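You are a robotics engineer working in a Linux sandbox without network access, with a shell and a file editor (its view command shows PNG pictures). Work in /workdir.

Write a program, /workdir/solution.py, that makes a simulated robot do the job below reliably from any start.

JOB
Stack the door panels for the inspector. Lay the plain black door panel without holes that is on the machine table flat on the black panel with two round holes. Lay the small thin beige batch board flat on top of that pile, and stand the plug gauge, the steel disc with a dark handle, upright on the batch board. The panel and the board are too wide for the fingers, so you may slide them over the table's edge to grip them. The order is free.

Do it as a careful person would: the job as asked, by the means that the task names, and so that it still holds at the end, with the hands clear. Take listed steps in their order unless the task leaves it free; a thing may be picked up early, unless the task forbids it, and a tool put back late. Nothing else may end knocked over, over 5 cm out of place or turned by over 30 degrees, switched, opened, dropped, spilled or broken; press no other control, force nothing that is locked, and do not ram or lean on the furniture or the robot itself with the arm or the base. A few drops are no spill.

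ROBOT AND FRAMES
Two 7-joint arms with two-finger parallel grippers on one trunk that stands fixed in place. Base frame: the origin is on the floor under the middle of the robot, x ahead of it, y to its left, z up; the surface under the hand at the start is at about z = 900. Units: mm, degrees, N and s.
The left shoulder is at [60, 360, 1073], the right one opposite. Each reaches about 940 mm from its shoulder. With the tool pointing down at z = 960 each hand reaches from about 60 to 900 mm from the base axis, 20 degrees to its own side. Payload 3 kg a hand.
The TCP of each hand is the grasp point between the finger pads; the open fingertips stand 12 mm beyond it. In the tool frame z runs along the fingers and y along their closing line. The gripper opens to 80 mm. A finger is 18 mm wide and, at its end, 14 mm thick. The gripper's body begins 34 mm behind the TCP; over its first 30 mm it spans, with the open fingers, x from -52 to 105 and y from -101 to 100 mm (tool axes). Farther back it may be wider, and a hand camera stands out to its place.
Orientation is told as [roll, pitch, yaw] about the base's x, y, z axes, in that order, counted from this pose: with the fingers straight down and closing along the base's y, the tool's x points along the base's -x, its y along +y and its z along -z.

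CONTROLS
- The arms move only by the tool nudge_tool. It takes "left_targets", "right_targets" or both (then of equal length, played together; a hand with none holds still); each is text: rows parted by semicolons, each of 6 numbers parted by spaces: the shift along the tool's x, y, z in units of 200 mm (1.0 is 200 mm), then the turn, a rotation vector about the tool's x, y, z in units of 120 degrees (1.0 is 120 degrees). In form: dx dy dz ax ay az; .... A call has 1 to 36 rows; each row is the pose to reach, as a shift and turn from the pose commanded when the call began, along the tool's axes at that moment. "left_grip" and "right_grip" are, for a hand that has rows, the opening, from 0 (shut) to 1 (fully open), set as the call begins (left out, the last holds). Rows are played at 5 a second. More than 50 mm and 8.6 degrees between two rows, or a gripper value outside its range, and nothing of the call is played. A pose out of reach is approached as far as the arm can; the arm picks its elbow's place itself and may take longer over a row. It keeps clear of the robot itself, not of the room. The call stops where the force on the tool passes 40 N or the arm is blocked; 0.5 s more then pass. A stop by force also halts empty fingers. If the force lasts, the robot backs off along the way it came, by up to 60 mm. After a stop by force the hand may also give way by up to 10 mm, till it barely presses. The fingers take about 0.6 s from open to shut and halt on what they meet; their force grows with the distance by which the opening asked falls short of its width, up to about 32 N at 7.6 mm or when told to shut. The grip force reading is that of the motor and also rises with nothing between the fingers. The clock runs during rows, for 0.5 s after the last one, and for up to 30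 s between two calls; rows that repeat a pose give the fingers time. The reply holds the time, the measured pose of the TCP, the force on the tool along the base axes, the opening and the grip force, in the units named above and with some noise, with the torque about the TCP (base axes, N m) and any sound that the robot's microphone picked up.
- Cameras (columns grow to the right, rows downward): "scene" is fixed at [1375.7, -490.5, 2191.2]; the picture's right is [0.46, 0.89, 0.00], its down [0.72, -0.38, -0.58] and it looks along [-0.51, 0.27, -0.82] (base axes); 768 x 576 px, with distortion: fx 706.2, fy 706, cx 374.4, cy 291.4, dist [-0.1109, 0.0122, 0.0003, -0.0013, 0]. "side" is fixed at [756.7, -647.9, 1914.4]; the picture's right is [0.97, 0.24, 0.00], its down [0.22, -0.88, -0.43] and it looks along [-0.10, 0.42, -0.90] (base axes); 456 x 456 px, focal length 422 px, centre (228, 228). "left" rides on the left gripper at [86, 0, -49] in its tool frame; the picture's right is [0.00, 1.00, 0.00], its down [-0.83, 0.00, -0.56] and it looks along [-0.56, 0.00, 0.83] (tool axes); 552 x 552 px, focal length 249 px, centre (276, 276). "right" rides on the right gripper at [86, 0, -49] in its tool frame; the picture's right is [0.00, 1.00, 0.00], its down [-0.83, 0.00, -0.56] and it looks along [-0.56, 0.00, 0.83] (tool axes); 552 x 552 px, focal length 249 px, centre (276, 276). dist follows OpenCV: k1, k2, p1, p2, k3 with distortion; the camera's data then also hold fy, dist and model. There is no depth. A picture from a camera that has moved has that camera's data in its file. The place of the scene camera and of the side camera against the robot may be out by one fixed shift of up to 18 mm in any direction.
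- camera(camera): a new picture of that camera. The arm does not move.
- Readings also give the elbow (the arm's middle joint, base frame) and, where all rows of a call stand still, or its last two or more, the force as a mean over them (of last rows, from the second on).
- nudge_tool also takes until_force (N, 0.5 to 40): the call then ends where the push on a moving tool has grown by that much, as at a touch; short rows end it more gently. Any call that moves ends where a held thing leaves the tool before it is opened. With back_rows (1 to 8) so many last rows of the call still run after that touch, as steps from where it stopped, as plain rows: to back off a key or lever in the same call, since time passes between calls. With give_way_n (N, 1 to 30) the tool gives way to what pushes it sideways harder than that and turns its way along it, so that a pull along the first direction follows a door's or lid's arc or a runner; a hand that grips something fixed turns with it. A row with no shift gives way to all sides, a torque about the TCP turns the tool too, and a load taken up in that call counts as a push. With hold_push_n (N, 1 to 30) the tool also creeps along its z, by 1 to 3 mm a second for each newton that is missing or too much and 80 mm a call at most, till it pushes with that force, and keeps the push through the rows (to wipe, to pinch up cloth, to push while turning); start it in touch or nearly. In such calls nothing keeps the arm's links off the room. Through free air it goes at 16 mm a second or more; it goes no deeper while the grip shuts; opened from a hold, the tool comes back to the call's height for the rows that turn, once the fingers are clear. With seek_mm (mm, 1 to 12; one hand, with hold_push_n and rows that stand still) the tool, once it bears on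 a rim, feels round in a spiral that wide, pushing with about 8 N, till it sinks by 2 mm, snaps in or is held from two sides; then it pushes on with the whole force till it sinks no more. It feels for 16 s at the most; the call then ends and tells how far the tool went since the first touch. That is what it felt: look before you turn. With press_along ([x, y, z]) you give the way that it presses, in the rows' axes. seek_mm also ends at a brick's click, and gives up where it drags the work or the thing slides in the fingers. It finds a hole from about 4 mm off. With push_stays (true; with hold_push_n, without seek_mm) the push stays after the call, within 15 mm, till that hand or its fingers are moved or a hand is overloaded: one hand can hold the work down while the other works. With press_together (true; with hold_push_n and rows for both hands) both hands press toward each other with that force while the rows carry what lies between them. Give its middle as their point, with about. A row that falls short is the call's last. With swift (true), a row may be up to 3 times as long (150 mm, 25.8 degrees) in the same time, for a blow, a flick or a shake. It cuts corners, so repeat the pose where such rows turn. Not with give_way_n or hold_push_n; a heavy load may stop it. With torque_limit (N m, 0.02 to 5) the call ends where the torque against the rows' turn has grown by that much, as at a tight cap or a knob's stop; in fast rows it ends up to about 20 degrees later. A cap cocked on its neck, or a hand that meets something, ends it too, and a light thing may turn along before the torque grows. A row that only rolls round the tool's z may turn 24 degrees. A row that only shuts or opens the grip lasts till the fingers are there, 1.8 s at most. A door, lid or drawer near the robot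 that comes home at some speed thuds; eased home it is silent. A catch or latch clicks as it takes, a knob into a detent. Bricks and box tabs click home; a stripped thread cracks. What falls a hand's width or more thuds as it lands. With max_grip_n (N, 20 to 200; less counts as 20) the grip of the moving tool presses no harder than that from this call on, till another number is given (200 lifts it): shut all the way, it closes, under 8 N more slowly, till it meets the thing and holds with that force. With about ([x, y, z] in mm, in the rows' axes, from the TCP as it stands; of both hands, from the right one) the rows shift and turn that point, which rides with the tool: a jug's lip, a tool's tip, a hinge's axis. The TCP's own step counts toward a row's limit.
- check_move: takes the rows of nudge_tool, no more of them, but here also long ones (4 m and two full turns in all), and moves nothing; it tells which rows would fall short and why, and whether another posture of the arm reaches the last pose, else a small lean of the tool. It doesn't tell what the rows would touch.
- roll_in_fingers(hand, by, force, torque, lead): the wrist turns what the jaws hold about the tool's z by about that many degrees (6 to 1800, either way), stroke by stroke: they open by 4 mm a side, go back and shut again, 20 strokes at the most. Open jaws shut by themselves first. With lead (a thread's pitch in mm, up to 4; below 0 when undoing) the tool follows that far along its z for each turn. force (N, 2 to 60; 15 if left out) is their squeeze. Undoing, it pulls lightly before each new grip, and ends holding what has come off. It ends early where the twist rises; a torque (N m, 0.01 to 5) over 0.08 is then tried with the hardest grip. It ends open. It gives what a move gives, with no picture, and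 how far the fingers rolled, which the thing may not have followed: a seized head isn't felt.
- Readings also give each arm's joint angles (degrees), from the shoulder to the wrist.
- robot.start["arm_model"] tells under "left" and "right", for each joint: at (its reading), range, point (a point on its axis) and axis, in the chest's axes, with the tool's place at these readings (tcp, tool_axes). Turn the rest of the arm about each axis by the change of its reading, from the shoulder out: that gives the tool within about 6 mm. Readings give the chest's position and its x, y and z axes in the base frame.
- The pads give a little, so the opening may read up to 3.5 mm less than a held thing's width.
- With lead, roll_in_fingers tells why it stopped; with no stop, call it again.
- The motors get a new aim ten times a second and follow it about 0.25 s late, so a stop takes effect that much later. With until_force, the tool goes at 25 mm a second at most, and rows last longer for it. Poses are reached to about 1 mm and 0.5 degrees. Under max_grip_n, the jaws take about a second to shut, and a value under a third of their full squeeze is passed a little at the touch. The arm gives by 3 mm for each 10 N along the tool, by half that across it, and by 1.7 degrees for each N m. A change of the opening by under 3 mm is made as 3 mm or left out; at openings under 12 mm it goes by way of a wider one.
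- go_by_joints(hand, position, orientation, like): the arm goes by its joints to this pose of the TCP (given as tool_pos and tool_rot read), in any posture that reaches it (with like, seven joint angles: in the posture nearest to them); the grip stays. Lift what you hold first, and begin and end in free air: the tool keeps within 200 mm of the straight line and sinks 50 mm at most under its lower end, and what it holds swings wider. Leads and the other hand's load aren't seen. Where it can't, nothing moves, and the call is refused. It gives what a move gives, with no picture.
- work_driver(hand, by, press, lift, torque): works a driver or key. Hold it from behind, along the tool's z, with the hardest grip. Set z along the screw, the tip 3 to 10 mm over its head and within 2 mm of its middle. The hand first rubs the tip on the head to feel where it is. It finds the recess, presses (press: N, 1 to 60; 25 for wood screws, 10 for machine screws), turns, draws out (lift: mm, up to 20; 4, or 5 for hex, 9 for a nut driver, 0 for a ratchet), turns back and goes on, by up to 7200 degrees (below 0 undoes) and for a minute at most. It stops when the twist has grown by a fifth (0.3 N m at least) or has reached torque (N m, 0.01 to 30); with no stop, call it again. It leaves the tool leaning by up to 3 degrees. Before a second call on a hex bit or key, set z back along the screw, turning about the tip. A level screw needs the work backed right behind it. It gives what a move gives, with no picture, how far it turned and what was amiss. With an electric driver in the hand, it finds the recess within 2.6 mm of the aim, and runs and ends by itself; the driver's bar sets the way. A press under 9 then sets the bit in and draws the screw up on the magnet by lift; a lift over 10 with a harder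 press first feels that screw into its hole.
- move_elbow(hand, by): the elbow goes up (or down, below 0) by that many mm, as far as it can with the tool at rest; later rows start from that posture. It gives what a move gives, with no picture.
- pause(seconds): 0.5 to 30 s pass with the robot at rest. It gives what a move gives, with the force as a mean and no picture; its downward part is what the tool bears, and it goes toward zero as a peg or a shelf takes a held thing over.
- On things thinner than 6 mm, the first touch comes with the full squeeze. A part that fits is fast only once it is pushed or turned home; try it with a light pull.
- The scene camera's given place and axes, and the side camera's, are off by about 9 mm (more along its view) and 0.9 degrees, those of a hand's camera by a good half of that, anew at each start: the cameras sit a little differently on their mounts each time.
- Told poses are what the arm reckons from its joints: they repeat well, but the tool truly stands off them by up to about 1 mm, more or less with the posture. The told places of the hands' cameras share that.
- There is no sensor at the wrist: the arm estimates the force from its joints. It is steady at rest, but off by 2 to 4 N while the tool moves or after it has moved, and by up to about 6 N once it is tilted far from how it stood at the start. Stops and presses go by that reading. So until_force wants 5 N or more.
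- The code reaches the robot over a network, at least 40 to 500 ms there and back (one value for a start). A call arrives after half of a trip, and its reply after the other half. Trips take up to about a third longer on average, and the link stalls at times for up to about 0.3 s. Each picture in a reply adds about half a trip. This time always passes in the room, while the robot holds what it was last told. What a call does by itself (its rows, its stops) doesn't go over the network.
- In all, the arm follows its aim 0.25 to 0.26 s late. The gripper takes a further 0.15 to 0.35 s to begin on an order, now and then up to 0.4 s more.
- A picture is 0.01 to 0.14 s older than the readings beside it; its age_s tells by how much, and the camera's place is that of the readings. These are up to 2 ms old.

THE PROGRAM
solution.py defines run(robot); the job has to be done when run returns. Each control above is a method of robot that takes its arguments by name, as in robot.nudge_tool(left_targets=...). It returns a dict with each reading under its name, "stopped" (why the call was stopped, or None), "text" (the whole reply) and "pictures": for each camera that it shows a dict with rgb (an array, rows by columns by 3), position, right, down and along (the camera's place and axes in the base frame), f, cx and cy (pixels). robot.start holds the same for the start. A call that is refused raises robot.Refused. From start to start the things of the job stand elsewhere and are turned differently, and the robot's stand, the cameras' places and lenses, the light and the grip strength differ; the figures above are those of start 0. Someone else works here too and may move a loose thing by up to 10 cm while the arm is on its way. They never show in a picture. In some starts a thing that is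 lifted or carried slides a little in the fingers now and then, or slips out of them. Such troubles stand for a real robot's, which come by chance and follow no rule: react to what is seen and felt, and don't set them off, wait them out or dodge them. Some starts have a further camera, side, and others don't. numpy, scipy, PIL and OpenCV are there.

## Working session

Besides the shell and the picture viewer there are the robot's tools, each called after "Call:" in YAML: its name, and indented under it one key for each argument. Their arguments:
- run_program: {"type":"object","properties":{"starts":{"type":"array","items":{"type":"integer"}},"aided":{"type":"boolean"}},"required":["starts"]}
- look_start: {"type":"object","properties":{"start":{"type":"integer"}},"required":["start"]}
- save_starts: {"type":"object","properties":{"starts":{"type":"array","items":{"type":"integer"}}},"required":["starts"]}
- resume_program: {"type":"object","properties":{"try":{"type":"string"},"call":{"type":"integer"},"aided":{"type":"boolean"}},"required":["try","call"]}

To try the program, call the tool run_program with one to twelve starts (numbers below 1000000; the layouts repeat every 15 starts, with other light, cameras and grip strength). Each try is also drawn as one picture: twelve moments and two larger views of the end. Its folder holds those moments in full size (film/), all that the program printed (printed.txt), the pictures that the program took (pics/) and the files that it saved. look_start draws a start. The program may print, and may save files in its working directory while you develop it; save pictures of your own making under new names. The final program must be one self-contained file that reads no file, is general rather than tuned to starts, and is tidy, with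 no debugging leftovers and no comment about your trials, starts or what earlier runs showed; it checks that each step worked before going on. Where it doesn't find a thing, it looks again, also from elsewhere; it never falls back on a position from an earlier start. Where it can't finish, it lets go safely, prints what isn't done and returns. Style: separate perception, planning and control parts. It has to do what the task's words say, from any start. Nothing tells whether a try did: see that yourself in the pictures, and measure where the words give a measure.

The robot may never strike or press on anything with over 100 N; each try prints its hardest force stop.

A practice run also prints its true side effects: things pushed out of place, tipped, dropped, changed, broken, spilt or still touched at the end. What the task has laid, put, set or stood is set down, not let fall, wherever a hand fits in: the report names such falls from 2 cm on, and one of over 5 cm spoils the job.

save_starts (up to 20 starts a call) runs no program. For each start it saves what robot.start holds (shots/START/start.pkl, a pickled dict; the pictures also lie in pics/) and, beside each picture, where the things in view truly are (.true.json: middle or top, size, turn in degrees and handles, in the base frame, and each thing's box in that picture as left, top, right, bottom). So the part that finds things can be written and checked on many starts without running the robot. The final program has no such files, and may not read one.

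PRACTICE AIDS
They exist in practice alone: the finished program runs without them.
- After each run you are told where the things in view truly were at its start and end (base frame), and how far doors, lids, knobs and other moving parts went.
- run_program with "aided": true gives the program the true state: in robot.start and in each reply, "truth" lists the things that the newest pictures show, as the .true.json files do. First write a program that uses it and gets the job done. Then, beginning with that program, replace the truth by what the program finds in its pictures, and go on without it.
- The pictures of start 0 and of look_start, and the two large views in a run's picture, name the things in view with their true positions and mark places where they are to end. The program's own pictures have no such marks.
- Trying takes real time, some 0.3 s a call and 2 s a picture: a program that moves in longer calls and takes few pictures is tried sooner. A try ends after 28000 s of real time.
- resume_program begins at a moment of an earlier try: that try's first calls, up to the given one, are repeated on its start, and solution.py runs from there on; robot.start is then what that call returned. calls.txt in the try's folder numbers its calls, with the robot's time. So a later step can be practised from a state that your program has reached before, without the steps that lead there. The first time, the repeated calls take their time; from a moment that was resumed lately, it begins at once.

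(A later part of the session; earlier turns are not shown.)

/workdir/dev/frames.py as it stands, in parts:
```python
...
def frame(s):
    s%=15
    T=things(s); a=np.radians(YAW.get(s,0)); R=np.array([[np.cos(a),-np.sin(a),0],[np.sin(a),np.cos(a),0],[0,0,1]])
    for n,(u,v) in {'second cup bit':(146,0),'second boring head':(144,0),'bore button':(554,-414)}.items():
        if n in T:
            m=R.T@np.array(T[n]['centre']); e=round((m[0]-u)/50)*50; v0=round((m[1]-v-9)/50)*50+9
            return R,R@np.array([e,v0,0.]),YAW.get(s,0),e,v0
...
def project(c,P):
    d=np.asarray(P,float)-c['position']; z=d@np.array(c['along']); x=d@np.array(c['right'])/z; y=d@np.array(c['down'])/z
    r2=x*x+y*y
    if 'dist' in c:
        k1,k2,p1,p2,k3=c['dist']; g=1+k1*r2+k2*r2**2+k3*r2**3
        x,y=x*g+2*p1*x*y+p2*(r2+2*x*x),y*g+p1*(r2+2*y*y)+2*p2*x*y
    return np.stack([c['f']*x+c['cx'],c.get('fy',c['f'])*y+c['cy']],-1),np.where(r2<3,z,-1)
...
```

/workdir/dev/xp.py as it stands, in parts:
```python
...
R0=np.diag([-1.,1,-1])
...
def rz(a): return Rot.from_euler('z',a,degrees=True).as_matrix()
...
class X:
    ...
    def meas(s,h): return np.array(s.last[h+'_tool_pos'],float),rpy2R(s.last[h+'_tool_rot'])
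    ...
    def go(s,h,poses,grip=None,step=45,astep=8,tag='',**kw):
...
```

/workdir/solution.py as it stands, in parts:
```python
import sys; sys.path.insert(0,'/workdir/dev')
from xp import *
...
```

```bash
cd /workdir; cat > dev/overlay.py <<'E'
import sys,json,glob,cv2; sys.path.insert(0,'/workdir/dev')
from frames import *
def loadpic(path):
    c={k:(np.array(v) if isinstance(v,list) else v) for k,v in json.load(open(path[:-4]+'.json')).items()}
    c['rgb']=cv2.imread(path)[...,::-1].copy(); return c
def line(im,c,a,b,col,k=1):
    P=np.linspace(a,b,40); px,z=project(c,P)
    for i in range(39):
        if z[i]>20 and z[i+1]>20: cv2.line(im,tuple(np.int32((px[i]+.5)*k*16-8)),tuple(np.int32((px[i+1]+.5)*k*16-8)),col,1,cv2.LINE_AA,4)
def box(im,c,R,o,b,col,k=1):
    lo,hi=np.array(b[0::2],float),np.array(b[1::2],float)
    C=[np.where([i&1,i&2,i&4],hi,lo) for i in range(8)]
    for i in range(8):
        for j in(1,2,4):
            if not i&j: line(im,c,R@C[i]+o,R@C[i|j]+o,col,k)
def ray(c,px):
    x=(px[0]-c['cx'])/c['f'];y=(px[1]-c['cy'])/c.get('fy',c['f'])
    if 'dist' in c:
        x,y=cv2.undistortPoints(np.array([[[x,y]]]),np.eye(3),np.array(c['dist']))[0,0]
    d=c['along']+x*c['right']+y*c['down']; return d/np.linalg.norm(d)
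def sheet(ims,cols,path):
    h=max(i.shape[0] for i in ims);w=max(i.shape[1] for i in ims); W=np.zeros((h*((len(ims)+cols-1)//cols),w*cols,3),np.uint8)
    for n,i in enumerate(ims): W[h*(n//cols):h*(n//cols)+i.shape[0],w*(n%cols):w*(n%cols)+i.shape[1]]=i
    cv2.imwrite(path,W[...,::-1])
E
python3 - <<'E'
import sys; sys.path.insert(0,'/workdir/dev')
from overlay import *
fs=sorted(glob.glob('runs/006_start0/pics/0[0-9][0-9]_*.png'))[4:]
ims=[]
for i,f in enumerate(fs):
    c=loadpic(f); im=c['rgb'][:420][::-1,::-1].copy(); im=c['rgb'].copy(); cv2.putText(im,str(i),(5,20),0,.7,(255,0,0),2); ims.append(im)
sheet([ims[i] for i in(0,1,2,3,4,5)],3,'out/a.png')
sheet([ims[i] for i in(7,8,11,12,13,15)],3,'out/b.png')
E
```

```text
(no output)
```

View /workdir/out/a.png

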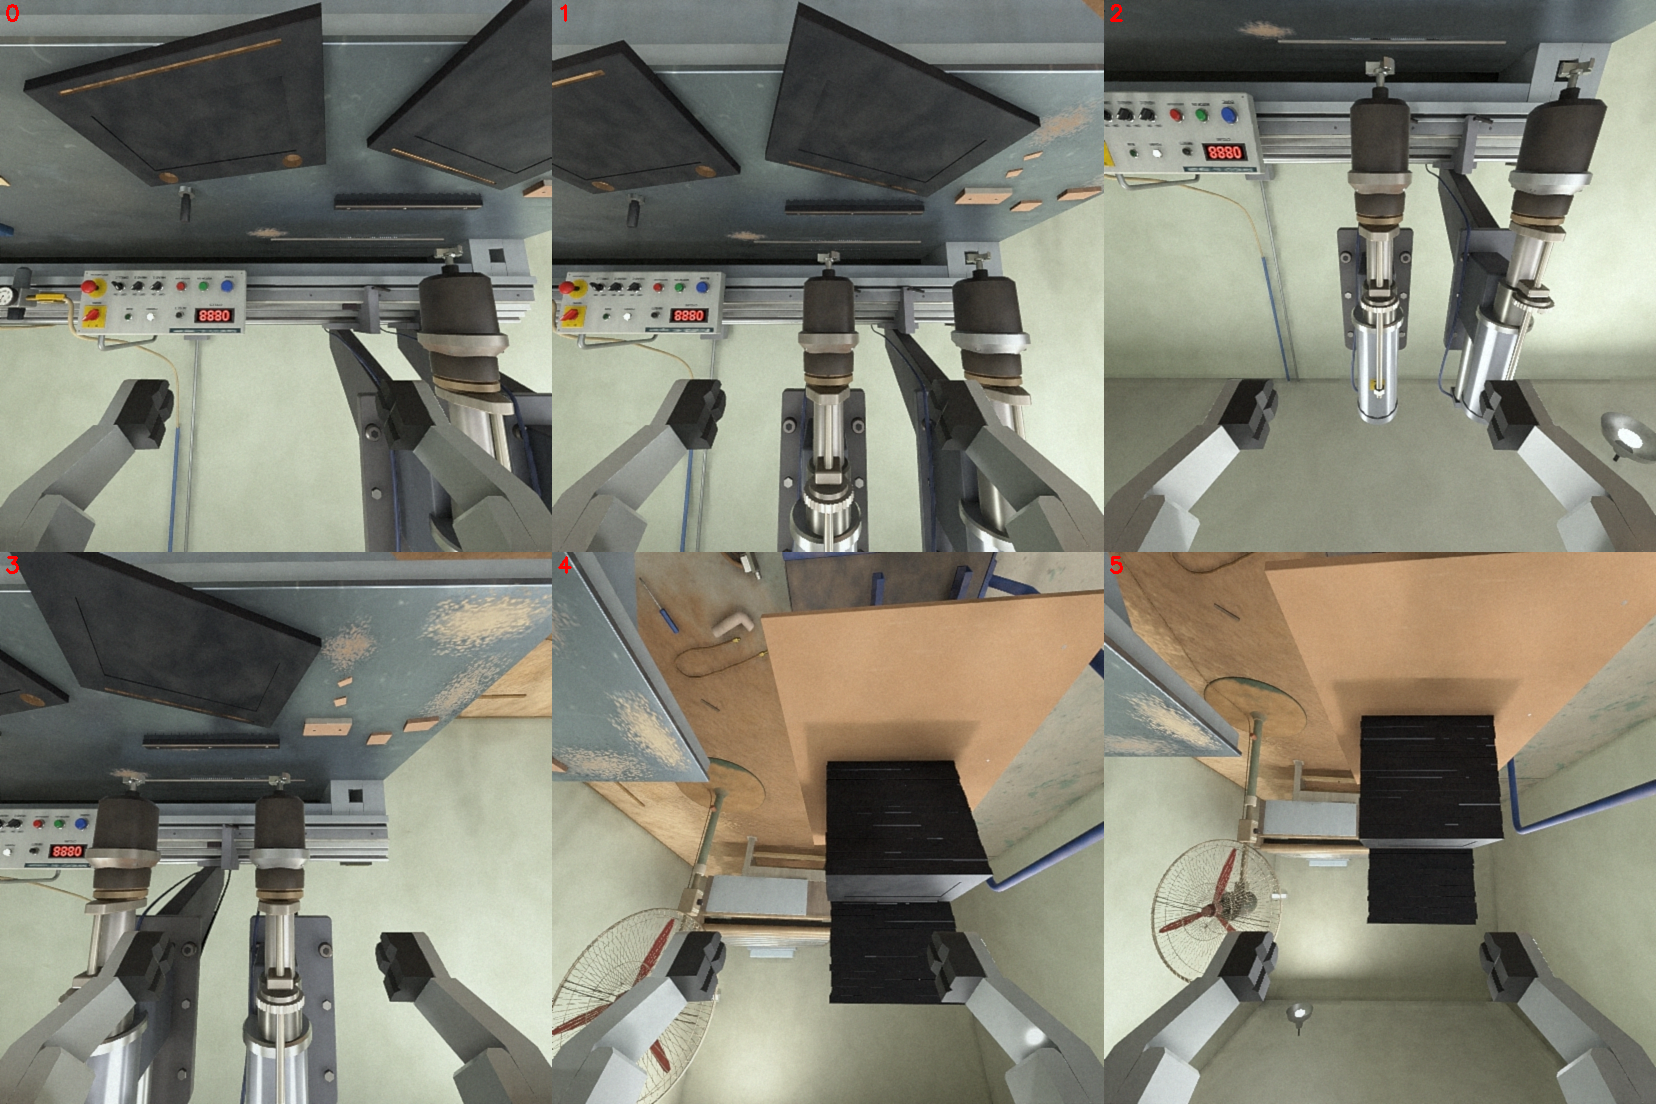

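View /workdir/out/b.png

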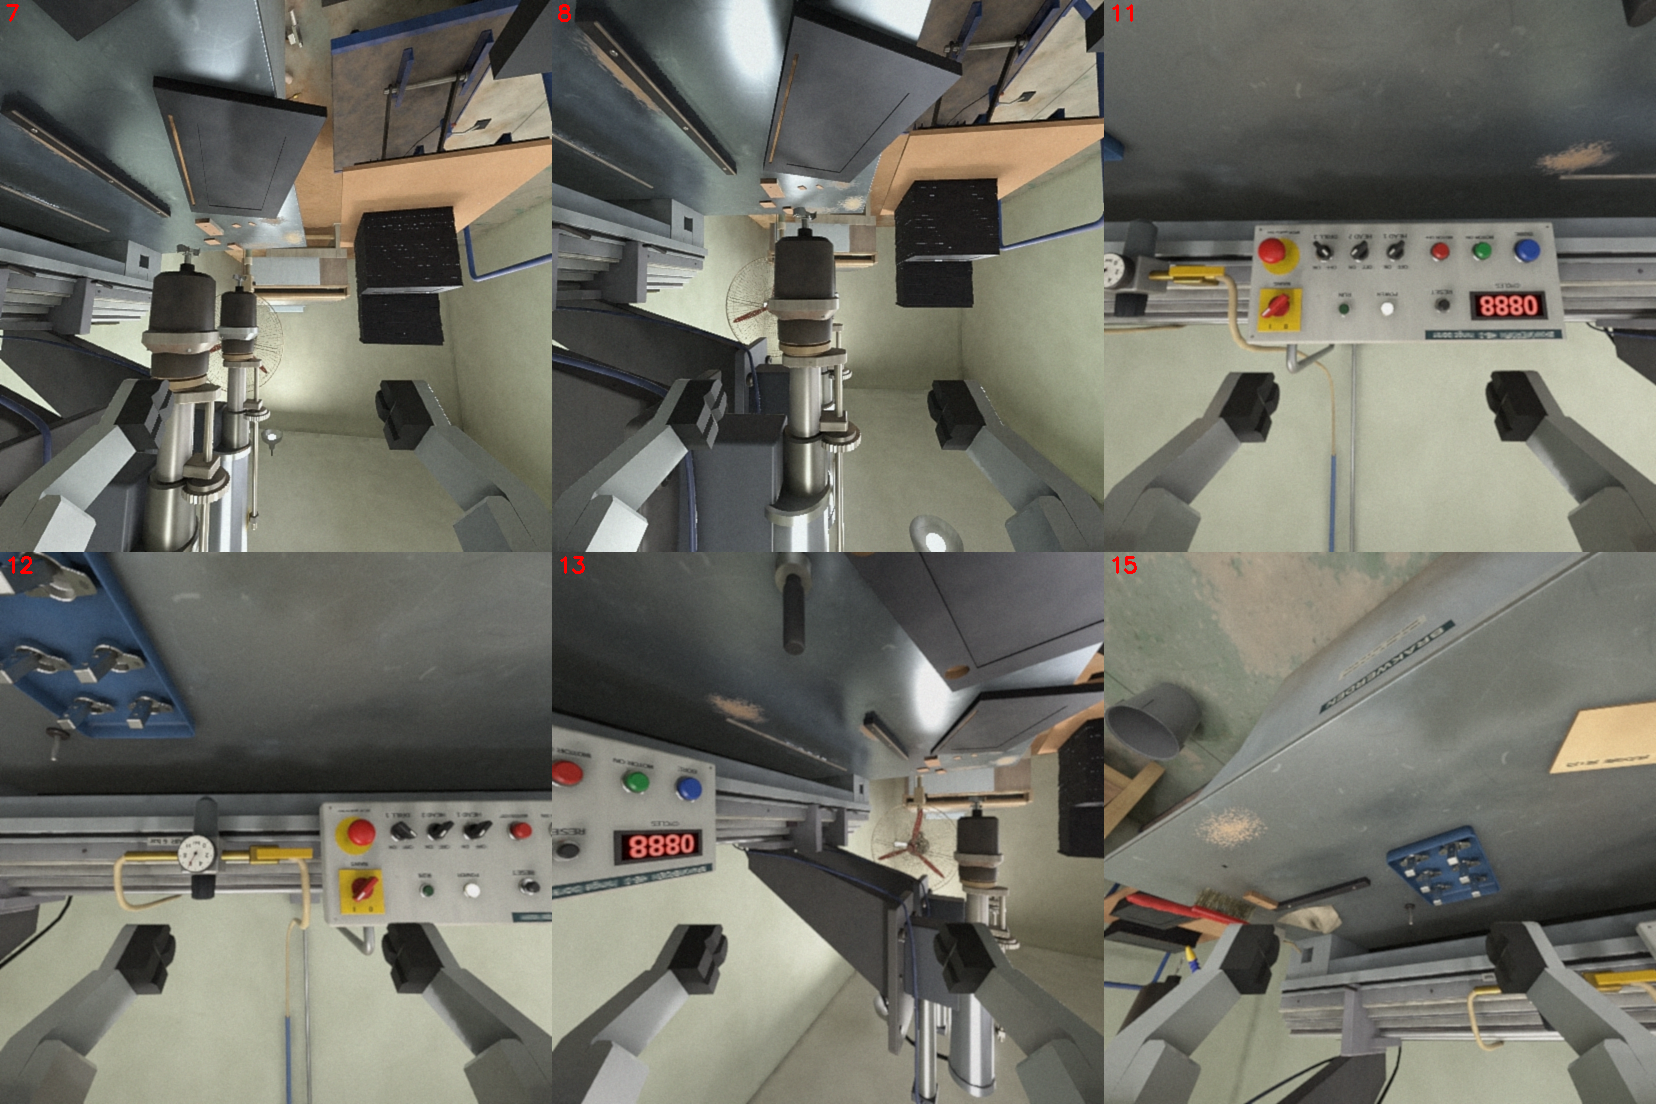

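```bash
cd /workdir; python3 - <<'E'
import sys; sys.path.insert(0,'/workdir/dev')
from overlay import *
np.set_printoptions(precision=0,suppress=True)
fs=sorted(glob.glob('runs/006_start0/pics/0[0-9][0-9]_*.png'))[4:]
C=[loadpic(f) for f in fs]; R,o,*_=frame(0)
def tri(n,*obs):
    A=np.zeros((3,3));b=np.zeros(3)
    for i,x,y in obs:
        d=ray(C[i],(x%552,y%552));M=np.eye(3)-np.outer(d,d);A+=M;b+=M@C[i]['position']
    p=np.linalg.solve(A,b); print(n,p-o,[np.round(project(C[i],p)[0]-[x%552,y%552],0) for i,x,y in obs])
def onz(n,z,*obs):
    print(n,[C[i]['position']+ray(C[i],(x%552,y%552))*(z-C[i]['position'][2])/ray(C[i],(x%552,y%552))[2]-o for i,x,y in obs])
tri('ctl low right',(11,1253,224),(0,81,270),(12,323,803))
tri('ctl up right',(11,1250,331),(0,80,333),(12,321,921))
tri('ctl low left',(11,1552,222),(0,244,270),(13,714,762))
tri('ctl up left',(11,1561,340),(0,246,334),(13,716,871))
tri('estop',(11,1270,249),(12,362,831),(0,90,287))
tri('blue',(11,1527,250),(13,689,789),(0,227,286))
tri('green',(11,1483,251),(13,636,781),(0,203,286))
tri('red',(11,1440,251),(13,566,772),(12,520,830))
tri('dial',(12,196,853),(11,1108,270),(0,3,296))
tri('trolley corner',(4,762,616),(5,1266,569))
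tri('stack bottom',(4,827,761),(5,1361,716))
tri('stack top',(4,827,874),(5,1359,838))
tri('stack top2',(4,992,874),(5,1503,839))
tri('carrier low',(1,782,391),(2,1338,229),(0,358,395))
tri('carrier low2',(1,866,391),(2,1413,229))
tri('motor box',(8,786,414),(13,963,897))
tri('bit bottom',(0,450,248),(1,828,252),(2,1380,58),(7,188,245),(8,805,208))
tri('ring',(0,462,345),(1,829,343),(2,1380,183))
tri('arm root',(0,330,330),(1,884,329),(13,748,848))
onz('fence foot',900,(0,335,194),(0,481,195),(1,786,200),(1,923,201),(3,145,735),(3,279,735))
onz('fence top back',920,(0,335,210),(0,481,210),(1,786,215),(1,923,214),(7,2,112),(7,165,217))
tri('fence top corner',(0,335,207),(7,14,100),(1,786,212))
onz('tray',915,(15,1387,852),(15,1472,825),(15,1499,890),(15,1430,905),(12,193,738))
onz('wood',900,(3,305,718),(3,351,718),(3,338,681),(3,335,699),(3,403,718))
onz('table end',900,(4,709,781),(5,1241,756))
onz('edge',900,(0,10,42),(0,400,42),(1,1000,70),(15,1140,848),(15,1600,595))
onz('table back',900,(11,1300,190),(12,300,760))
print('ring radius', (502-422)/2/248.7*np.linalg.norm(C[0]['position']-[696,359,1200]), (856-801)/2/248.7*396)
E
```

```text
ctl low right [ 556. -878. 1037.] [array([-1.,  1.]), array([ 0., -2.]), array([1., 2.])]
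ctl up right [ 591. -882. 1229.] [array([-0.,  7.]), array([ 0., -4.]), array([ 0., -1.])]
ctl low left [ 560. -362. 1035.] [array([-3.,  3.]), array([-0., -3.]), array([3., 3.])]
ctl up left [ 579. -352. 1237.] [array([2., 3.]), array([ 0., -2.]), array([-1.,  1.])]
estop [ 528. -826. 1092.] [array([3., 3.]), array([-0.,  3.]), array([-2., -3.])]
blue [ 555. -414. 1088.] [array([-2.,  3.]), array([2., 1.]), array([-0., -2.])]
green [ 554. -489. 1088.] [array([-2.,  3.]), array([4., 2.]), array([-0., -2.])]
red [ 548. -561. 1085.] [array([-1., -0.]), array([ 3., -1.]), array([-0.,  2.])]
dial [  529. -1080.  1123.] [array([0., 2.]), array([-0.,  1.]), array([ 0., -2.])]
trolley corner [-135.  430.  721.] [array([-0., -0.]), array([1., 0.])]
stack bottom [-246.  763.  729.] [array([-0., -0.]), array([0., 0.])]
stack top [-247.  756. 1069.] [array([-0., -0.]), array([0., 0.])]
stack top2 [-602.  752. 1071.] [array([1., 0.]), array([-0., -0.])]
carrier low [ 310.  -96. 1346.] [array([ 1., -0.]), array([-1.,  1.]), array([-0., -0.])]
carrier low2 [-218.    4. 1207.] [array([ 1., -1.]), array([-1.,  1.])]
motor box [ 149. -183. 1278.] [array([-19., -15.]), array([9., 7.])]
bit bottom [ 145.    1. 1089.] [array([-3., -2.]), array([ 1., -0.]), array([0., 3.]), array([1., 0.]), array([0., 1.])]
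ring [ 140.    1. 1233.] [array([-0., -1.]), array([-0., -0.]), array([0., 1.])]
arm root [1033.  144. 1247.] [array([28., -1.]), array([-27.,   0.]), array([0., 0.])]
fence foot [array([ 339., -116.,  900.]), array([345., 242., 900.]), array([ 339., -107.,  900.]), array([344., 243., 900.]), array([ 347., -103.,  900.]), array([349., 246., 900.])]
fence top back [array([ 385., -106.,  920.]), array([386., 272., 920.]), array([ 385., -114.,  920.]), array([379., 254., 920.]), array([ 373., -110.,  920.]), array([371., 255., 920.])]
fence top corner [ 351. -113.  921.] [array([ 1., -3.]), array([-2.,  9.]), array([-2., -2.])]
tray [array([  264., -1254.,   915.]), array([  266., -1085.,   915.]), array([  552., -1089.,   915.]), array([  552., -1274.,   915.]), array([  555., -1105.,   915.])]
wood [array([276., 306., 900.]), array([277., 412., 900.]), array([163., 355., 900.]), array([212., 360., 900.]), array([278., 533., 900.])]
table end [array([  4., 650., 900.]), array([  8., 654., 900.])]
edge [array([   5., -549.,  900.]), array([   5., -123.,  900.]), array([  5., 208., 900.]), array([   16., -1697.,   900.]), array([  28., -909.,  900.])]
table back [array([ 682., -843.,  900.]), array([ 674., -903.,  900.])]
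ring radius 71.96442663994985 43.78769601930036
```

```bash
cd /workdir; mkdir -p parts; cat > parts/10_geometry.py <<'E'
# ======================================================================================
# Geometry
# ======================================================================================

UP = np.array([0.0, 0.0, 1.0])
TOOL_DOWN = np.diag([-1.0, 1.0, -1.0])


def unit(v):
    v = np.asarray(v, float)
    return v / np.linalg.norm(v, axis=-1, keepdims=True)


def wrap(angle, period=360.0):
    """The angle brought into -period/2 .. period/2."""
    return (angle + period / 2) % period - period / 2


def heading_vector(heading):
    return np.array([math.cos(math.radians(heading)), math.sin(math.radians(heading)), 0.0])


def heading_of(v):
    return math.degrees(math.atan2(v[1], v[0]))


def turn_about(axis, degrees):
    return Rotation.from_rotvec(unit(axis) * math.radians(degrees)).as_matrix()


def frame(position=(0, 0, 0), axes=None):
    """A pose as a 4 x 4 matrix."""
    pose = np.eye(4)
    pose[:3, 3] = position
    if axes is not None:
        pose[:3, :3] = axes
    return pose


def flat_frame(x, y, z, yaw):
    return frame((x, y, z), turn_about(UP, yaw))


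def inverse(pose):
    return frame(-pose[:3, :3].T @ pose[:3, 3], pose[:3, :3].T)


def apply(pose, points):
    return np.asarray(points, float) @ pose[:3, :3].T + pose[:3, 3]


def shifted(pose, by):
    """The pose moved by a vector of the base frame."""
    return frame(pose[:3, 3] + by, pose[:3, :3])


def backed_off(pose, distance):
    """The tool pose drawn back along the fingers."""
    return shifted(pose, -distance * pose[:3, 2])


def pose_gap(a, b):
    """Distance in mm and angle in degrees between two poses."""
    cosine = (np.trace(a[:3, :3].T @ b[:3, :3]) - 1) / 2
    return np.linalg.norm(a[:3, 3] - b[:3, 3]), math.degrees(math.acos(min(1.0, max(-1.0, cosine))))


def interpolate(start, poses, step=40.0, turn=7.0):
    """Straight ways from start through the poses, cut into short steps (start left out)."""
    steps = []
    for end in poses:
        distance, angle = pose_gap(start, end)
        count = max(1, math.ceil(max(distance / step, angle / turn) - 1e-6))
        shares = np.arange(1, count + 1)[:, None] / count
        twist = Rotation.from_matrix(start[:3, :3].T @ end[:3, :3]).as_rotvec()
        part = np.tile(np.eye(4), (count, 1, 1))
        part[:, :3, :3] = start[:3, :3] @ Rotation.from_rotvec(shares * twist).as_matrix()
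        part[:, :3, 3] = start[:3, 3] + shares * (end[:3, 3] - start[:3, 3])
        steps.append(part)
        start = end
    return np.concatenate(steps)


def tool_axes(heading, pitch, roll):
    """Axes of a tool that points along a heading, pitched below the level.

    With roll 0 the fingers close level and the hand camera is on the underside; with roll
    90 or -90 one finger is above the other.
    """
    ahead = heading_vector(heading)
    z = ahead * math.cos(math.radians(pitch)) - UP * math.sin(math.radians(pitch))
    y = turn_about(z, roll) @ np.cross(UP, ahead)
    return np.column_stack([np.cross(y, z), y, z])


@dataclass(frozen=True)
class Block:
    """A box given by the pose of its middle and its size."""
    pose: np.ndarray
    size: tuple

    @staticmethod
    def spanning(pose, x, y, z):
        """The box that spans these ranges along the axes of a pose."""
        low, high = np.array([x, y, z], float).T
        return Block(pose @ frame((low + high) / 2), tuple(high - low))

    @property
    def middle(self):
        return self.pose[:3, 3]

    @property
    def yaw(self):
        return heading_of(self.pose[:3, 0])

    @property
    def top(self):
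        return self.middle[2] + self.size[2] / 2

    def outline(self, grow=0.0):
        """The corners of the top face, counter-clockwise."""
        x, y, z = np.array(self.size) / 2 + [grow, grow, 0]
        return apply(self.pose, [(x, y, z), (-x, y, z), (-x, -y, z), (x, -y, z)])

    def covers(self, point, margin=0.0):
        """Whether a point lies over or under the box, at least margin inside its outline."""
        local = apply(inverse(self.pose), point)
        return np.all(np.abs(local[..., :2]) <= np.array(self.size[:2]) / 2 - margin, axis=-1)

    def gap_to(self, other):
        """A lower bound of the level distance between two flat boxes (below 0: they overlap)."""
        gaps = []
        for a, b in ((self, other), (other, self)):
            corners = apply(inverse(a.pose), b.outline())[:, :2]
            half = np.array(a.size[:2]) / 2
            gaps += [*(corners.min(0) - half), *(-half - corners.max(0))]
        return max(gaps)
E
cat > parts/20_robot_model.py <<'E'
# ======================================================================================
# Model of the robot: kinematics and shape
# ======================================================================================

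HANDS = ("left", "right")
FINGERTIP = 12.0            # the fingertips stand this far beyond the TCP
PALM = 34.0                 # the gripper's body begins this far behind the TCP
FULL_OPENING = 80.0
HAND_CAMERA = frame((86, 0, -49), np.array([[0, 1, 0], [-0.829, 0, -0.559], [-0.559, 0, 0.829]]).T)

# Balls that fill the arm: link, place from the shoulder with all joints at zero, radius.
ARM_BALLS = np.array([
    (1, 0, -70, 0, 60), (1, 0, -30, -50, 60), (1, 0, 0, -120, 60),
    (2, 0, 70, 0, 60), (2, 0, 0, 0, 62), (2, 0, 30, 60, 60), (2, 0, 0, 125, 60), (2, 0, 0, 180, 58),
    (3, 0, 0, 225, 60), (3, 35, 25, 270, 58), (3, 82, 58, 316, 55), (3, 82, 10, 316, 55),
    (4, 82, -58, 316, 55), (4, 40, -25, 365, 58), (4, 0, 0, 412, 58),
    (5, 0, 0, 470, 58), (5, 0, 35, 515, 52), (5, 0, 70, 560, 42), (5, 0, 85, 605, 40),
    (5, 0, 90, 650, 42), (5, 0, 75, 700, 54),
    (6, 0, 0, 700, 54), (6, -45, 0, 700, 52), (6, -88, 0, 660, 50), (6, -88, 0, 710, 50),
    (7, -88, 0, 760, 48), (7, -88, 0, 790, 46)], float)

# Balls that fill the gripper's body and its camera: place in the tool frame, radius.
HAND_BALLS = np.array(
    [(x, y, -46, 13) for x in (-10, 10) for y in (-89, -60, -30, 0, 30, 60, 89)]
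    + [(0, y, -75, 30) for y in (-73, -37, 0, 37, 73)]
    + [(0, -62, -118, 28), (0, 62, -118, 28), (-32, 0, -68, 28), (50, 0, -72, 24), (86, 0, -56, 30)], float)

# Balls that fill one finger: x, distance from the pad's face, z in the tool frame, radius.
FINGER_BALLS = np.array([(-3, 7, 5, 7.5), (3, 7, 5, 7.5), (0, 9, -8, 10), (0, 15, -24, 12)], float)

# The stand that carries the arms, and its mast: ranges of x, y and z in the base frame.
STAND = [((-125, 180), (-490, 490), (680, 742)), ((-110, -30), (-40, 40), (740, 2000)),
         ((-95, 135), (270, 450), (740, 830)), ((-95, 135), (-450, -270), (740, 830)),
         ((-10, 130), (290, 430), (830, 900)), ((-10, 130), (-430, -290), (830, 900))]


def cross_matrix(v):
    return np.array([[0, -v[2], v[1]], [v[2], 0, -v[0]], [-v[1], v[0], 0]])


class ArmModel:
    """Kinematics of one arm; every method works on many postures at once."""

    def __init__(self, description, chest):
        self.low, self.high = np.array(description["range"], float).T
        points = apply(chest, description["point"])
        axes = unit(np.array(description["axis"]) @ chest[:3, :3].T)
        tool = chest @ frame(description["tcp"],
                             Rotation.from_matrix(np.array(description["tool_axes"]).T).as_matrix())
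        self._set_joints(points, axes, tool)
        links = self.links(-np.array([description["at"]], float))[0]
        self._set_joints(np.array([apply(link, p) for link, p in zip(links, points)]),
                         np.array([link[:3, :3] @ a for link, a in zip(links, axes)]), links[6] @ tool)
        self.shoulder = self.points[1]
        self.ball_links = ARM_BALLS[:, 0].astype(int) - 1
        self.ball_places = np.column_stack([ARM_BALLS[:, 1:4] + self.shoulder, np.ones(len(ARM_BALLS))])

    def _set_joints(self, points, axes, tool):
        self.points, self.axes, self.tool_at_zero = points, axes, tool
        self._twists = np.zeros((7, 4, 4))
        for twist, point, axis in zip(self._twists, points, axes):
            twist[:3, :3] = cross_matrix(axis)
            twist[:3, 3] = -np.cross(axis, point)
        self._twists_squared = self._twists @ self._twists

    def links(self, postures):
        """How each link has moved from where it is with all joints at zero."""
        angles = np.radians(postures)[..., None, None]
        links = np.eye(4) + np.sin(angles) * self._twists + (1 - np.cos(angles)) * self._twists_squared
        for joint in range(1, 7):
            links[:, joint] = links[:, joint - 1] @ links[:, joint]
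        return links

    def tools(self, postures):
        return self.links(postures)[:, 6] @ self.tool_at_zero

    def tool(self, posture):
        return self.tools(np.array([posture], float))[0]

    def balls(self, postures):
        """The middles of the arm's balls and the tool's pose."""
        links = self.links(postures)
        middles = np.einsum("nbij,bj->nbi", links[:, self.ball_links, :3], self.ball_places)
        return middles, links[:, 6] @ self.tool_at_zero

    def limit_margin(self, postures):
        return np.minimum(postures - self.low, self.high - postures).min(-1)

    def step_toward(self, postures, goals, damping=1e-4):
        """The least joint motion toward the goal poses, and the error before it (m and rad)."""
        links = self.links(postures)
        tools = links[:, 6] @ self.tool_at_zero
        axes = np.einsum("njab,jb->nja", links[:, :, :3, :3], self.axes)
        points = np.einsum("njab,jb->nja", links[:, :, :3, :3], self.points) + links[:, :, :3, 3]
        jacobian = np.concatenate([np.cross(axes, tools[:, None, :3, 3] - points) / 1000, axes], axis=2)
        turn = goals[..., :3, :3] @ tools[:, :3, :3].transpose(0, 2, 1)
        sine = (turn[:, [2, 0, 1], [1, 2, 0]] - turn[:, [1, 2, 0], [2, 0, 1]]) / 2
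        size = np.linalg.norm(sine, axis=1) + 1e-12
        angle = np.arctan2(size, (np.trace(turn, axis1=1, axis2=2) - 1) / 2)
        error = np.concatenate([(goals[..., :3, 3] - tools[:, :3, 3]) / 1000,
                                sine * (angle / size)[:, None]], axis=1)
        square = jacobian.transpose(0, 2, 1) @ jacobian + damping * np.eye(6)
        motion = (jacobian @ np.linalg.solve(square, error[..., None]))[..., 0]
        return np.degrees(motion), np.linalg.norm(error, axis=1)

    def solve(self, goals, seeds, margin=8.0):
        """Postures that reach the goal poses from these seeds, and which of them did."""
        postures = np.array(seeds, float)
        for round_ in range(24):
            motion, error = self.step_toward(postures, goals, 1e-2 if round_ < 12 else 1e-4)
            motion *= np.minimum(1, 40 / (np.abs(motion).max(1, keepdims=True) + 1e-9))
            postures = np.clip(postures + motion, self.low + margin, self.high - margin)
        return postures, error < 1e-3

    def follow(self, postures, poses):
        """The postures that the arm's controller takes along the poses, and whether it keeps up.

        The controller moves the joints as little as it can. Poses has one row of steps for all
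        postures, or one for each.
        """
        postures = np.array(postures, float)
        poses = np.broadcast_to(poses, (len(postures),) + poses.shape[-3:])
        path = np.empty((len(postures), poses.shape[1], 7))
        keeps_up = np.ones(len(postures), bool)
        for index in range(poses.shape[1]):
            before = postures
            for _ in range(3):
                motion, error = self.step_toward(postures, poses[:, index])
                postures = postures + np.clip(motion, -40, 40)
            keeps_up &= (error < 2e-3) & (np.abs(postures - before).max(1) < 25)
            path[:, index] = postures
        return path, keeps_up
E
cat > parts/00_head.py <<'E'
"""Stack two door panels, a batch board and a plug gauge on a boring machine's table."""

import itertools
import math
from dataclasses import dataclass, field, replace

import cv2
import numpy as np
from scipy import ndimage, optimize
from scipy.spatial.transform import Rotation
E
cat > build.py <<'E'
import glob,sys
def source(upto='99'):
    return '\n\n'.join(open(f).read().rstrip('\n')+'\n' for f in sorted(glob.glob('/workdir/parts/*.py')) if f.split('/')[-1][:2]<=upto)
if __name__=='__main__':
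    s=source(); open('/workdir/dev/sol.py','w').write(s)
    if 'lib' not in sys.argv: open('/workdir/solution.py','w').write(s)
E
python3 build.py lib; python3 - <<'E'
import sys; sys.path.insert(0,'/workdir/dev')
from overlay import *
import sol
ims=[]
for s,crop in((13,(0,0,768,330)),(12,(0,0,620,450)),(3,(0,0,620,520)),(2,(0,0,500,500))):
    d=start(s); c=d['pictures']['scene']; k=1.3
    im=cv2.resize(c['rgb'],None,fx=k,fy=k,interpolation=cv2.INTER_CUBIC)
    for b in sol.STAND: box(im,c,np.eye(3),0,np.ravel(b),(255,255,0),k)
    for h in sol.HANDS:
        m=sol.ArmModel(d['arm_model'][h],sol.frame(d['chest position']))
        B,T=m.balls(np.array([d[h+'_joint angles']]))
        P=np.r_[B[0],sol.apply(T[0],sol.HAND_BALLS[:,:3])]; r=np.r_[sol.ARM_BALLS[:,4],sol.HAND_BALLS[:,3]]
        px,z=project(c,P)
        mask=np.zeros(im.shape[:2],np.uint8)
        for p,zz,rr in zip(px,z,r):
            if zz>0: cv2.circle(mask,tuple(np.int32(p*k)),int(rr*c['f']/zz*k),255,-1)
        cv2.drawContours(im,cv2.findContours(mask,cv2.RETR_LIST,cv2.CHAIN_APPROX_NONE)[0],-1,(255,0,0),1)
    ims.append(im[:int(520*k),:int(640*k)])
sheet(ims,2,'out/a.png')
E
```

```text
(no output)
```

View /workdir/out/a.png

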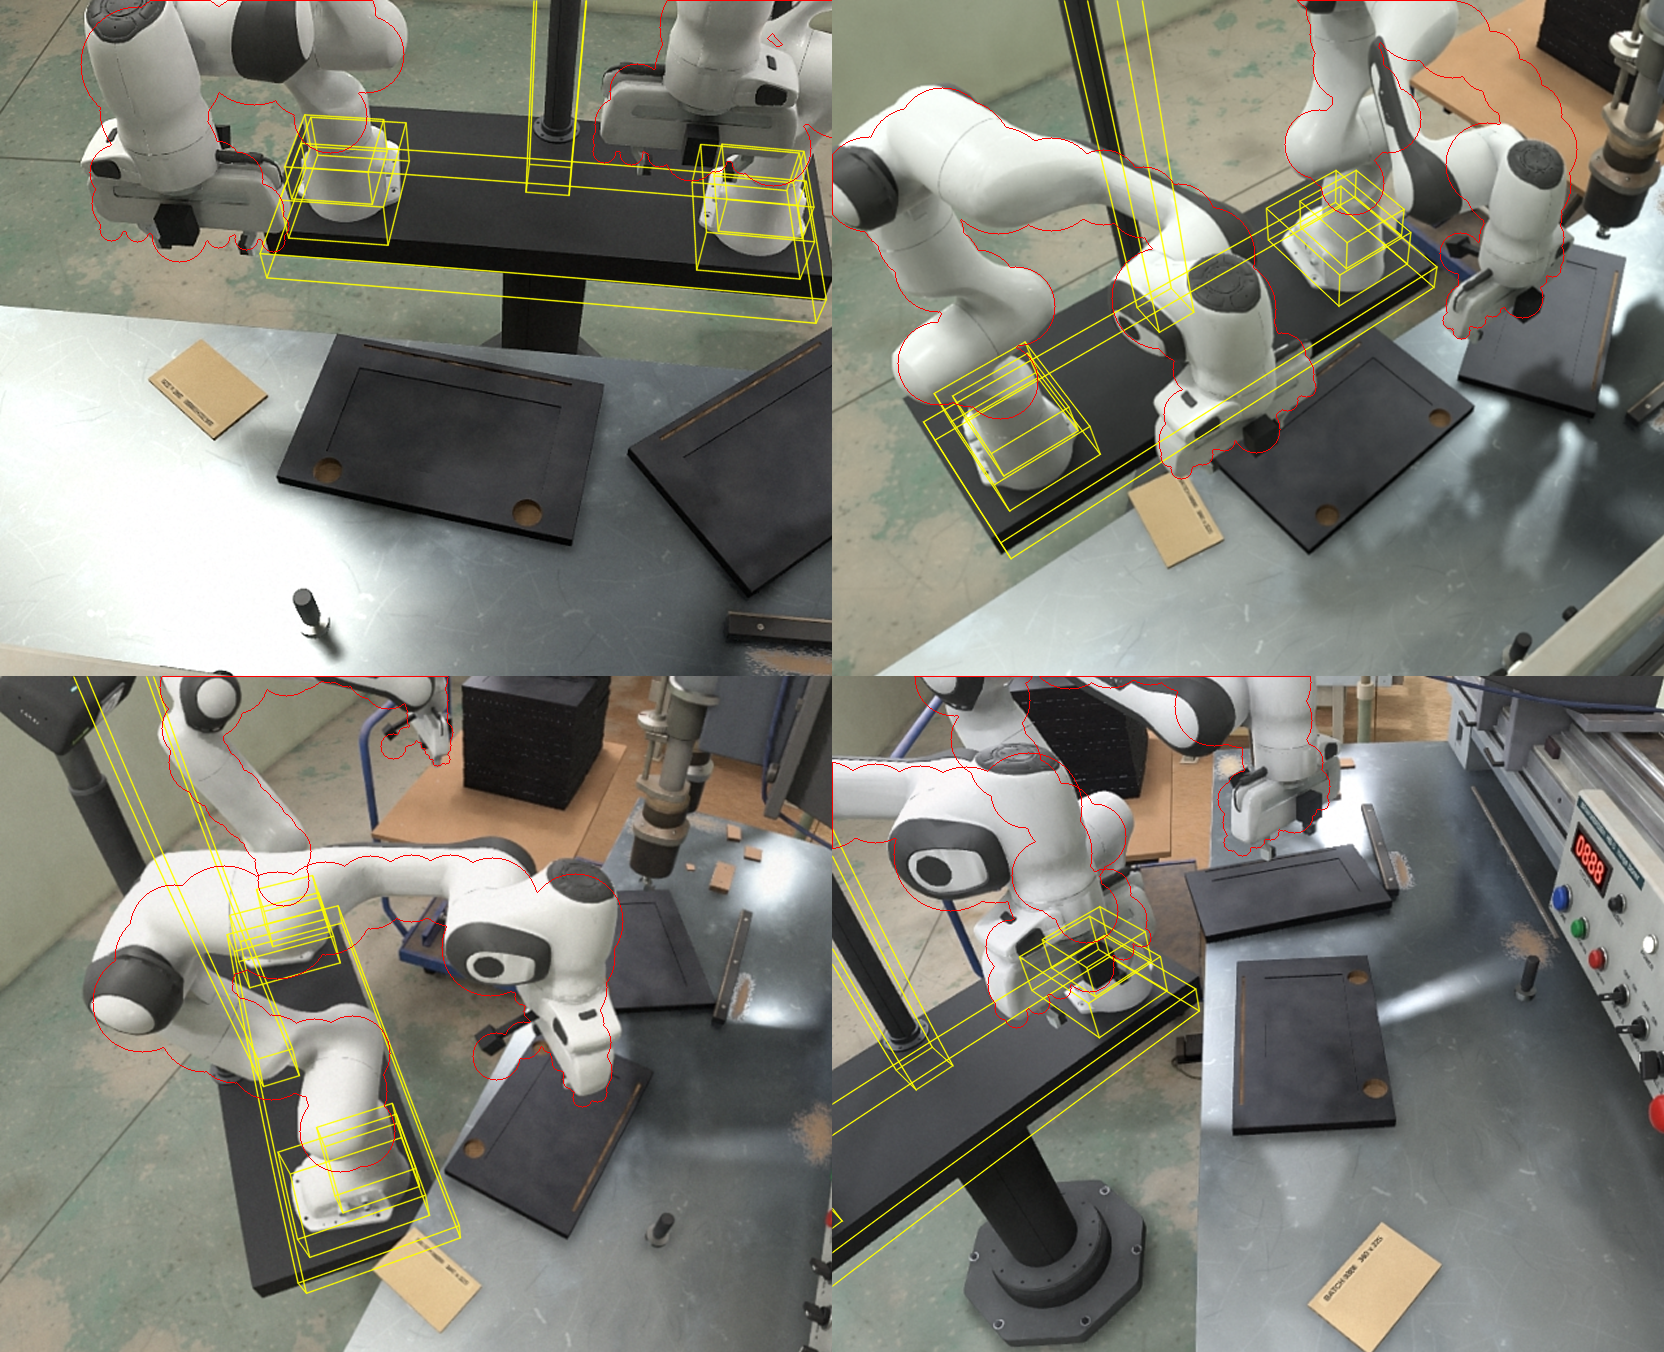

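```bash
cd /workdir; python3 - <<'E'
import sys; sys.path.insert(0,'/workdir/dev')
from overlay import *
np.set_printoptions(precision=0,suppress=True)
def onz(n,z,*obs):
    out=[]
    for s,x,y in obs:
        c=start(s)['pictures']['scene']; d=ray(c,(x%768,y%576)); out.append(c['position']+d*(z-c['position'][2])/d[2])
    print(n,out)
onz('mast',740,(13,1195,100),(2,53,851),(9,1182,127),(8,394,221),(6,288,743),(10,306,733))
onz('beam',740,(13,1409,213),(13,972,179),(4,166,497),(4,291,405),(3,971,1040),(9,983,228),(9,1397,207),(5,884,263),(5,945,325))
# mast head: rays of start 3 against the plane x=-160
c=start(3)['pictures']['scene']
for px in((20,62),(45,60),(80,25),(0,55),(60,0),(40,90)):
    d=ray(c,px); print(px,c['position']+d*(0-c['position'][1])/d[1],c['position']+d*(-90-c['position'][1])/d[1])
E
python3 - <<'E'
import re
p='/workdir/parts/20_robot_model.py'; s=open(p).read()
s=s.replace('''# Balls that fill the arm: link, place from the shoulder with all joints at zero, radius.''','''# Balls that fill the right arm (the left is its mirror image): link, place from the shoulder
# with all joints at zero, radius.''')
s=s.replace('''        self.ball_places = np.column_stack([ARM_BALLS[:, 1:4] + self.shoulder, np.ones(len(ARM_BALLS))])''','''        mirror = (1, -np.sign(self.shoulder[1]), 1)
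        self.ball_places = np.column_stack([ARM_BALLS[:, 1:4] * mirror + self.shoulder,
                                            np.ones(len(ARM_BALLS))])''')
open(p,'w').write(s)
E
```

```text
mast [array([-219.,    4.,  740.]), array([-198.,   18.,  740.]), array([-171.,  -13.,  740.]), array([-213.,   70.,  740.]), array([-224.,   -5.,  740.]), array([-157.,   31.,  740.])]
beam [array([124., 511., 740.]), array([ 127., -494.,  740.]), array([-156., -470.,  740.]), array([ 193., -479.,  740.]), array([-182., -463.,  740.]), array([ 158., -508.,  740.]), array([148., 477., 740.]), array([-263., -481.,  740.]), array([ 117., -472.,  740.])]
(20, 62) [-215.    0. 1497.] [-188.  -90. 1532.]
(45, 60) [-176.    0. 1490.] [-152.  -90. 1526.]
(80, 25) [ -98.    0. 1533.] [ -82.  -90. 1564.]
(0, 55) [-240.    0. 1517.] [-210.  -90. 1550.]
(60, 0) [-112.   -0. 1578.] [ -95.  -90. 1605.]
(40, 90) [-207.    0. 1441.] [-181.  -90. 1481.]
```

```bash
cd /workdir; python3 - <<'E'
p='/workdir/parts/20_robot_model.py'; s=open(p).read()
a=s.index('STAND = [');b=s.index('def cross_matrix')
s=s[:a]+'''STAND = [((-230, 155), (-495, 495), (680, 742)),
         ((-235, -155), (-40, 40), (740, 1500)), ((-280, -60), (-130, 130), (1470, 1750)),
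         ((-95, 135), (270, 450), (740, 830)), ((-95, 135), (-450, -270), (740, 830)),
         ((-10, 130), (290, 430), (830, 900)), ((-10, 130), (-430, -290), (830, 900))]


'''+s[b:]
open(p,'w').write(s)
E
python3 build.py lib
cat > solution.py <<'E'
import sys; sys.path.insert(0,'/workdir/dev')
from xp import *
from sol import tool_axes,heading_vector
def run(robot):
    x=X(robot); h='right'
    x.show=lambda h,tag: tag and print(tag,'F',x.last[h+'_force'],'T',x.last[h+'_torque'],'r',x.last[h+'_tool_rot'],x.last['stopped'] or '',[v for k,v in x.last.items() if 'out of' in k] or '')
    x.go('left',[([400,150,1250],None)])
    x.go(h,[x.cmd[h]]*5,grip=0); print('grip',x.last['right_gripper_force'])
    def pose(name):
        for t in robot.camera(camera='scene')['truth']:
            if t['name']==name: return np.array(t['centre']),t['yaw'],t['foot_top_z'][1]
    def drag(name,off,R,move,turn,N,tag,step=10):
        c,yaw,top=pose(name)
        p=c+off; p[2]=top+12
        x.go(h,[(p+[0,0,25],R)],grip=1.0)
        x.go(h,[(p+[0,0,-8],R)],until_force=6)
        p,R=x.cmd[h]
        x.go(h,[(p,R)]*4,hold_push_n=N,press_along=list(R.T@[0,0,-1.]))
        p=x.meas(h)[0]; x.cmd[h]=(p,R)
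        x.go(h,[(p+move,rz(turn)@R)],step=step,astep=3,hold_push_n=N,press_along=list(R.T@[0,0,-1.]),tag=tag)
        p1,R1=x.meas(h); x.cmd[h]=(p1,R1)
        x.go(h,[(p1+[0,0,50],R1)])
        c1,yaw1,_=pose(name)
        want=p+move+rz(turn)@(c-p)
        print('    ->  turned',(yaw1-yaw+90)%180-90,'of',turn,'centre err',np.round(c1-want)[:2],'moved',(c1-c)[:2])
    B='bored door panel'
    drag(B,np.zeros(3),R0,np.zeros(3),20,25,'twist 25N')
    drag(B,np.zeros(3),R0,np.array([-60.,0,0]),-20,25,'twist+move 25N')
    drag(B,np.array([0,90.,0]),R0,np.array([50.,0,0]),0,20,'offset translate 20N')
    drag(B,np.array([0,90.,0]),R0,np.array([-40.,0,0]),25,20,'offset swing 20N')
    drag(B,np.array([0,0.,0]),tool_axes(20,70,0),np.array([0.,50,0]),-15,20,'tilted')
    drag('batch board',np.zeros(3),rz(-67)@R0,np.array([-60.,-20,0]),40,12,'board')
E
```

```text
(no output)
```

Call:
run_program:
  starts: [11]
  aided: true

```text
start 11: the program ran to its end; ended at 62 s after 44 calls; force stops 2, the hardest at 40 N; side effects: bored door was pushed out of place; picture: runs/007_start11/film.png
truly, at the start (base frame, mm): door panel middle [560.0, 481.0, 909.0], turned -98.0 degrees; bored door panel middle [645.0, -176.0, 909.0], turned 101.0 degrees; batch board middle [538.0, -471.0, 903.0], turned 23.0 degrees; plug gauge middle [642.0, 191.0, 938.0], turned -99.0 degrees; second cup bit middle [496.0, 409.0, 1102.0], turned to 0.0 degrees (shut 0.0, open 360.0); second boring head middle [494.0, 409.0, 1290.0], slid to -0.0 (shut 0.0, open 192.0); bore button middle [904.0, -5.0, 1085.0], slid to -0.0 (shut 0.0, open 5.0); motor start button middle [904.0, -80.0, 1085.0], slid to -0.0 (shut 0.0, open 5.0); motor stop button middle [904.0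, -150.0, 1085.0], slid to -0.0 (shut 0.0, open 5.0)
truly, at the end (base frame, mm): door panel middle [560.0, 481.0, 909.0], turned -98.0 degrees; bored door panel middle [578.0, -129.0, 909.0], turned 88.0 degrees; batch board middle [476.0, -490.0, 903.0], turned 62.0 degrees; plug gauge middle [642.0, 191.0, 938.0], turned -99.0 degrees; second boring head middle [494.0, 409.0, 1290.0], slid to -0.0 (shut 0.0, open 192.0); hinge arm middle [647.0, -729.0, 940.0], turned to -0.0 degrees (shut 0.0, open 100.0); cup hinge middle [665.0, -728.0, 910.0], turned -88.0 degrees; second cup bit middle [496.0, 409.0, 1102.0], turned to 0.0 degrees (shut 0.0, open 360.0); hinge arm middle [725.0, -729.0, 940.0], turned to -0.0 degrees (shut 0.0, open 100.0); cup hinge middle [743.0, -728.0, 910.0], turned -86.0 degrees; hinge arm middle [647.0, -811.0, 940.0], turned to -0.0 degrees (shut 0.0, open 100.0); cup hinge middle [665.0, -812.0, 910.0], turned -93.0 degrees; hinge tray middle [755.0, -770.0, 914.0], turned -90.0 degrees; hinge arm middle [803.0, -727.0, 940.0], turned to -0.0 degrees (shut 0.0, open 100.0); hinge arm middle [725.0, -812.0, 940.0], turned to -0.0 degrees (shut 0.0, open 100.0); cup hinge middle [743.0, -812.0, 910.0], turned -90.0 degrees
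truly, parts that move: second cup bit turns from 0 (shut) to 360 (open) degrees: 0 at the start, 0 to 0 on the way, 0 at the end; second boring head slides from 0 (shut) to 192 (open) mm: -0 at the start, -0 to -0 on the way, -0 at the end; bore button slides from 0 (shut) to 5 (open) mm: -0 at the start, -0 to -0 on the way, -0 at the end; motor start button slides from 0 (shut) to 5 (open) mm: -0 at the start, -0 to -0 on the way, -0 at the end; motor stop button slides from 0 (shut) to 5 (open) mm: -0 at the start, -0 to -0 on the way, -0 at the end; first head switch turns from 0 (shut) to 90 (open) degrees: 90 at the start, 90 to 90 on the way, 90 at the end; second head switch turns from 0 (shut) to 90 (open) degrees: 90 at the start, 90 to 90 on the way, 90 at the end; drill head switch turns from 0 (shut) to 90 (open) degrees: 0 at the start, 0 to 0 on the way, 0 at the end
grip 23.8
twist 25N F [-2.0, -0.6, 2.2] T [0.16, -0.22, 0.18] r [0.0, 0.1, 9.0] stopped in row 5 (right hand): the force on the tool passed its limit at 40 N (the readings are from after the stop); the commanded pose is now the measured one 
    ->  turned 0.0 of 20 centre err [-0. -0.] moved [0. 0.]
twist+move 25N F [2.1, -1.2, 23.4] T [-0.21, 0.14, 0.04] r [0.0, -0.7, -20.0]  
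    ->  turned -18.0 of -20 centre err [ 6. -1.] moved [-54.  -1.]
offset translate 20N F [-0.8, 0.9, -0.1] T [-0.14, -0.01, 0.17] r [1.7, 0.0, 0.7] stopped in row 2 (right hand): the force on the tool passed its limit at 40 N (the readings are from after the stop); the commanded pose is now the measured one 
    ->  turned 0.0 of 0 centre err [-50.   1.] moved [0. 1.]
offset swing 20N F [3.5, -0.4, 19.4] T [0.77, 0.41, 0.01] r [1.4, -0.5, 24.5]  
    ->  turned 8.0 of 25 centre err [-20.  -9.] moved [-22.  -1.]
tilted F [0.1, -0.5, 18.1] T [0.7, -0.18, 0.08] r [-0.2, -20.1, 5.5]  
    ->  turned -3.0 of -15 centre err [ 9. -1.] moved [ 9. 48.]
board F [3.7, 2.1, 11.6] T [0.6, -0.13, -0.2] r [0.0, -1.2, -27.3]  
    ->  turned 39.0 of 40 centre err [-2.  1.] moved [-62. -19.]
```

```bash
cd /workdir
cat > solution.py <<'E'
import sys; sys.path.insert(0,'/workdir/dev')
from xp import *
def run(robot):
    z='0 0 0 0 0 0;'*5+'0 0 0 0 0 0'
    r=robot.nudge_tool(left_targets=z,right_targets=z,left_grip=0,right_grip=0)
    print('GRIP',r['left_gripper_force'],r['right_gripper_force'],r['left_width'],list(robot.start['pictures']))
E
```

```text
(no output)
```

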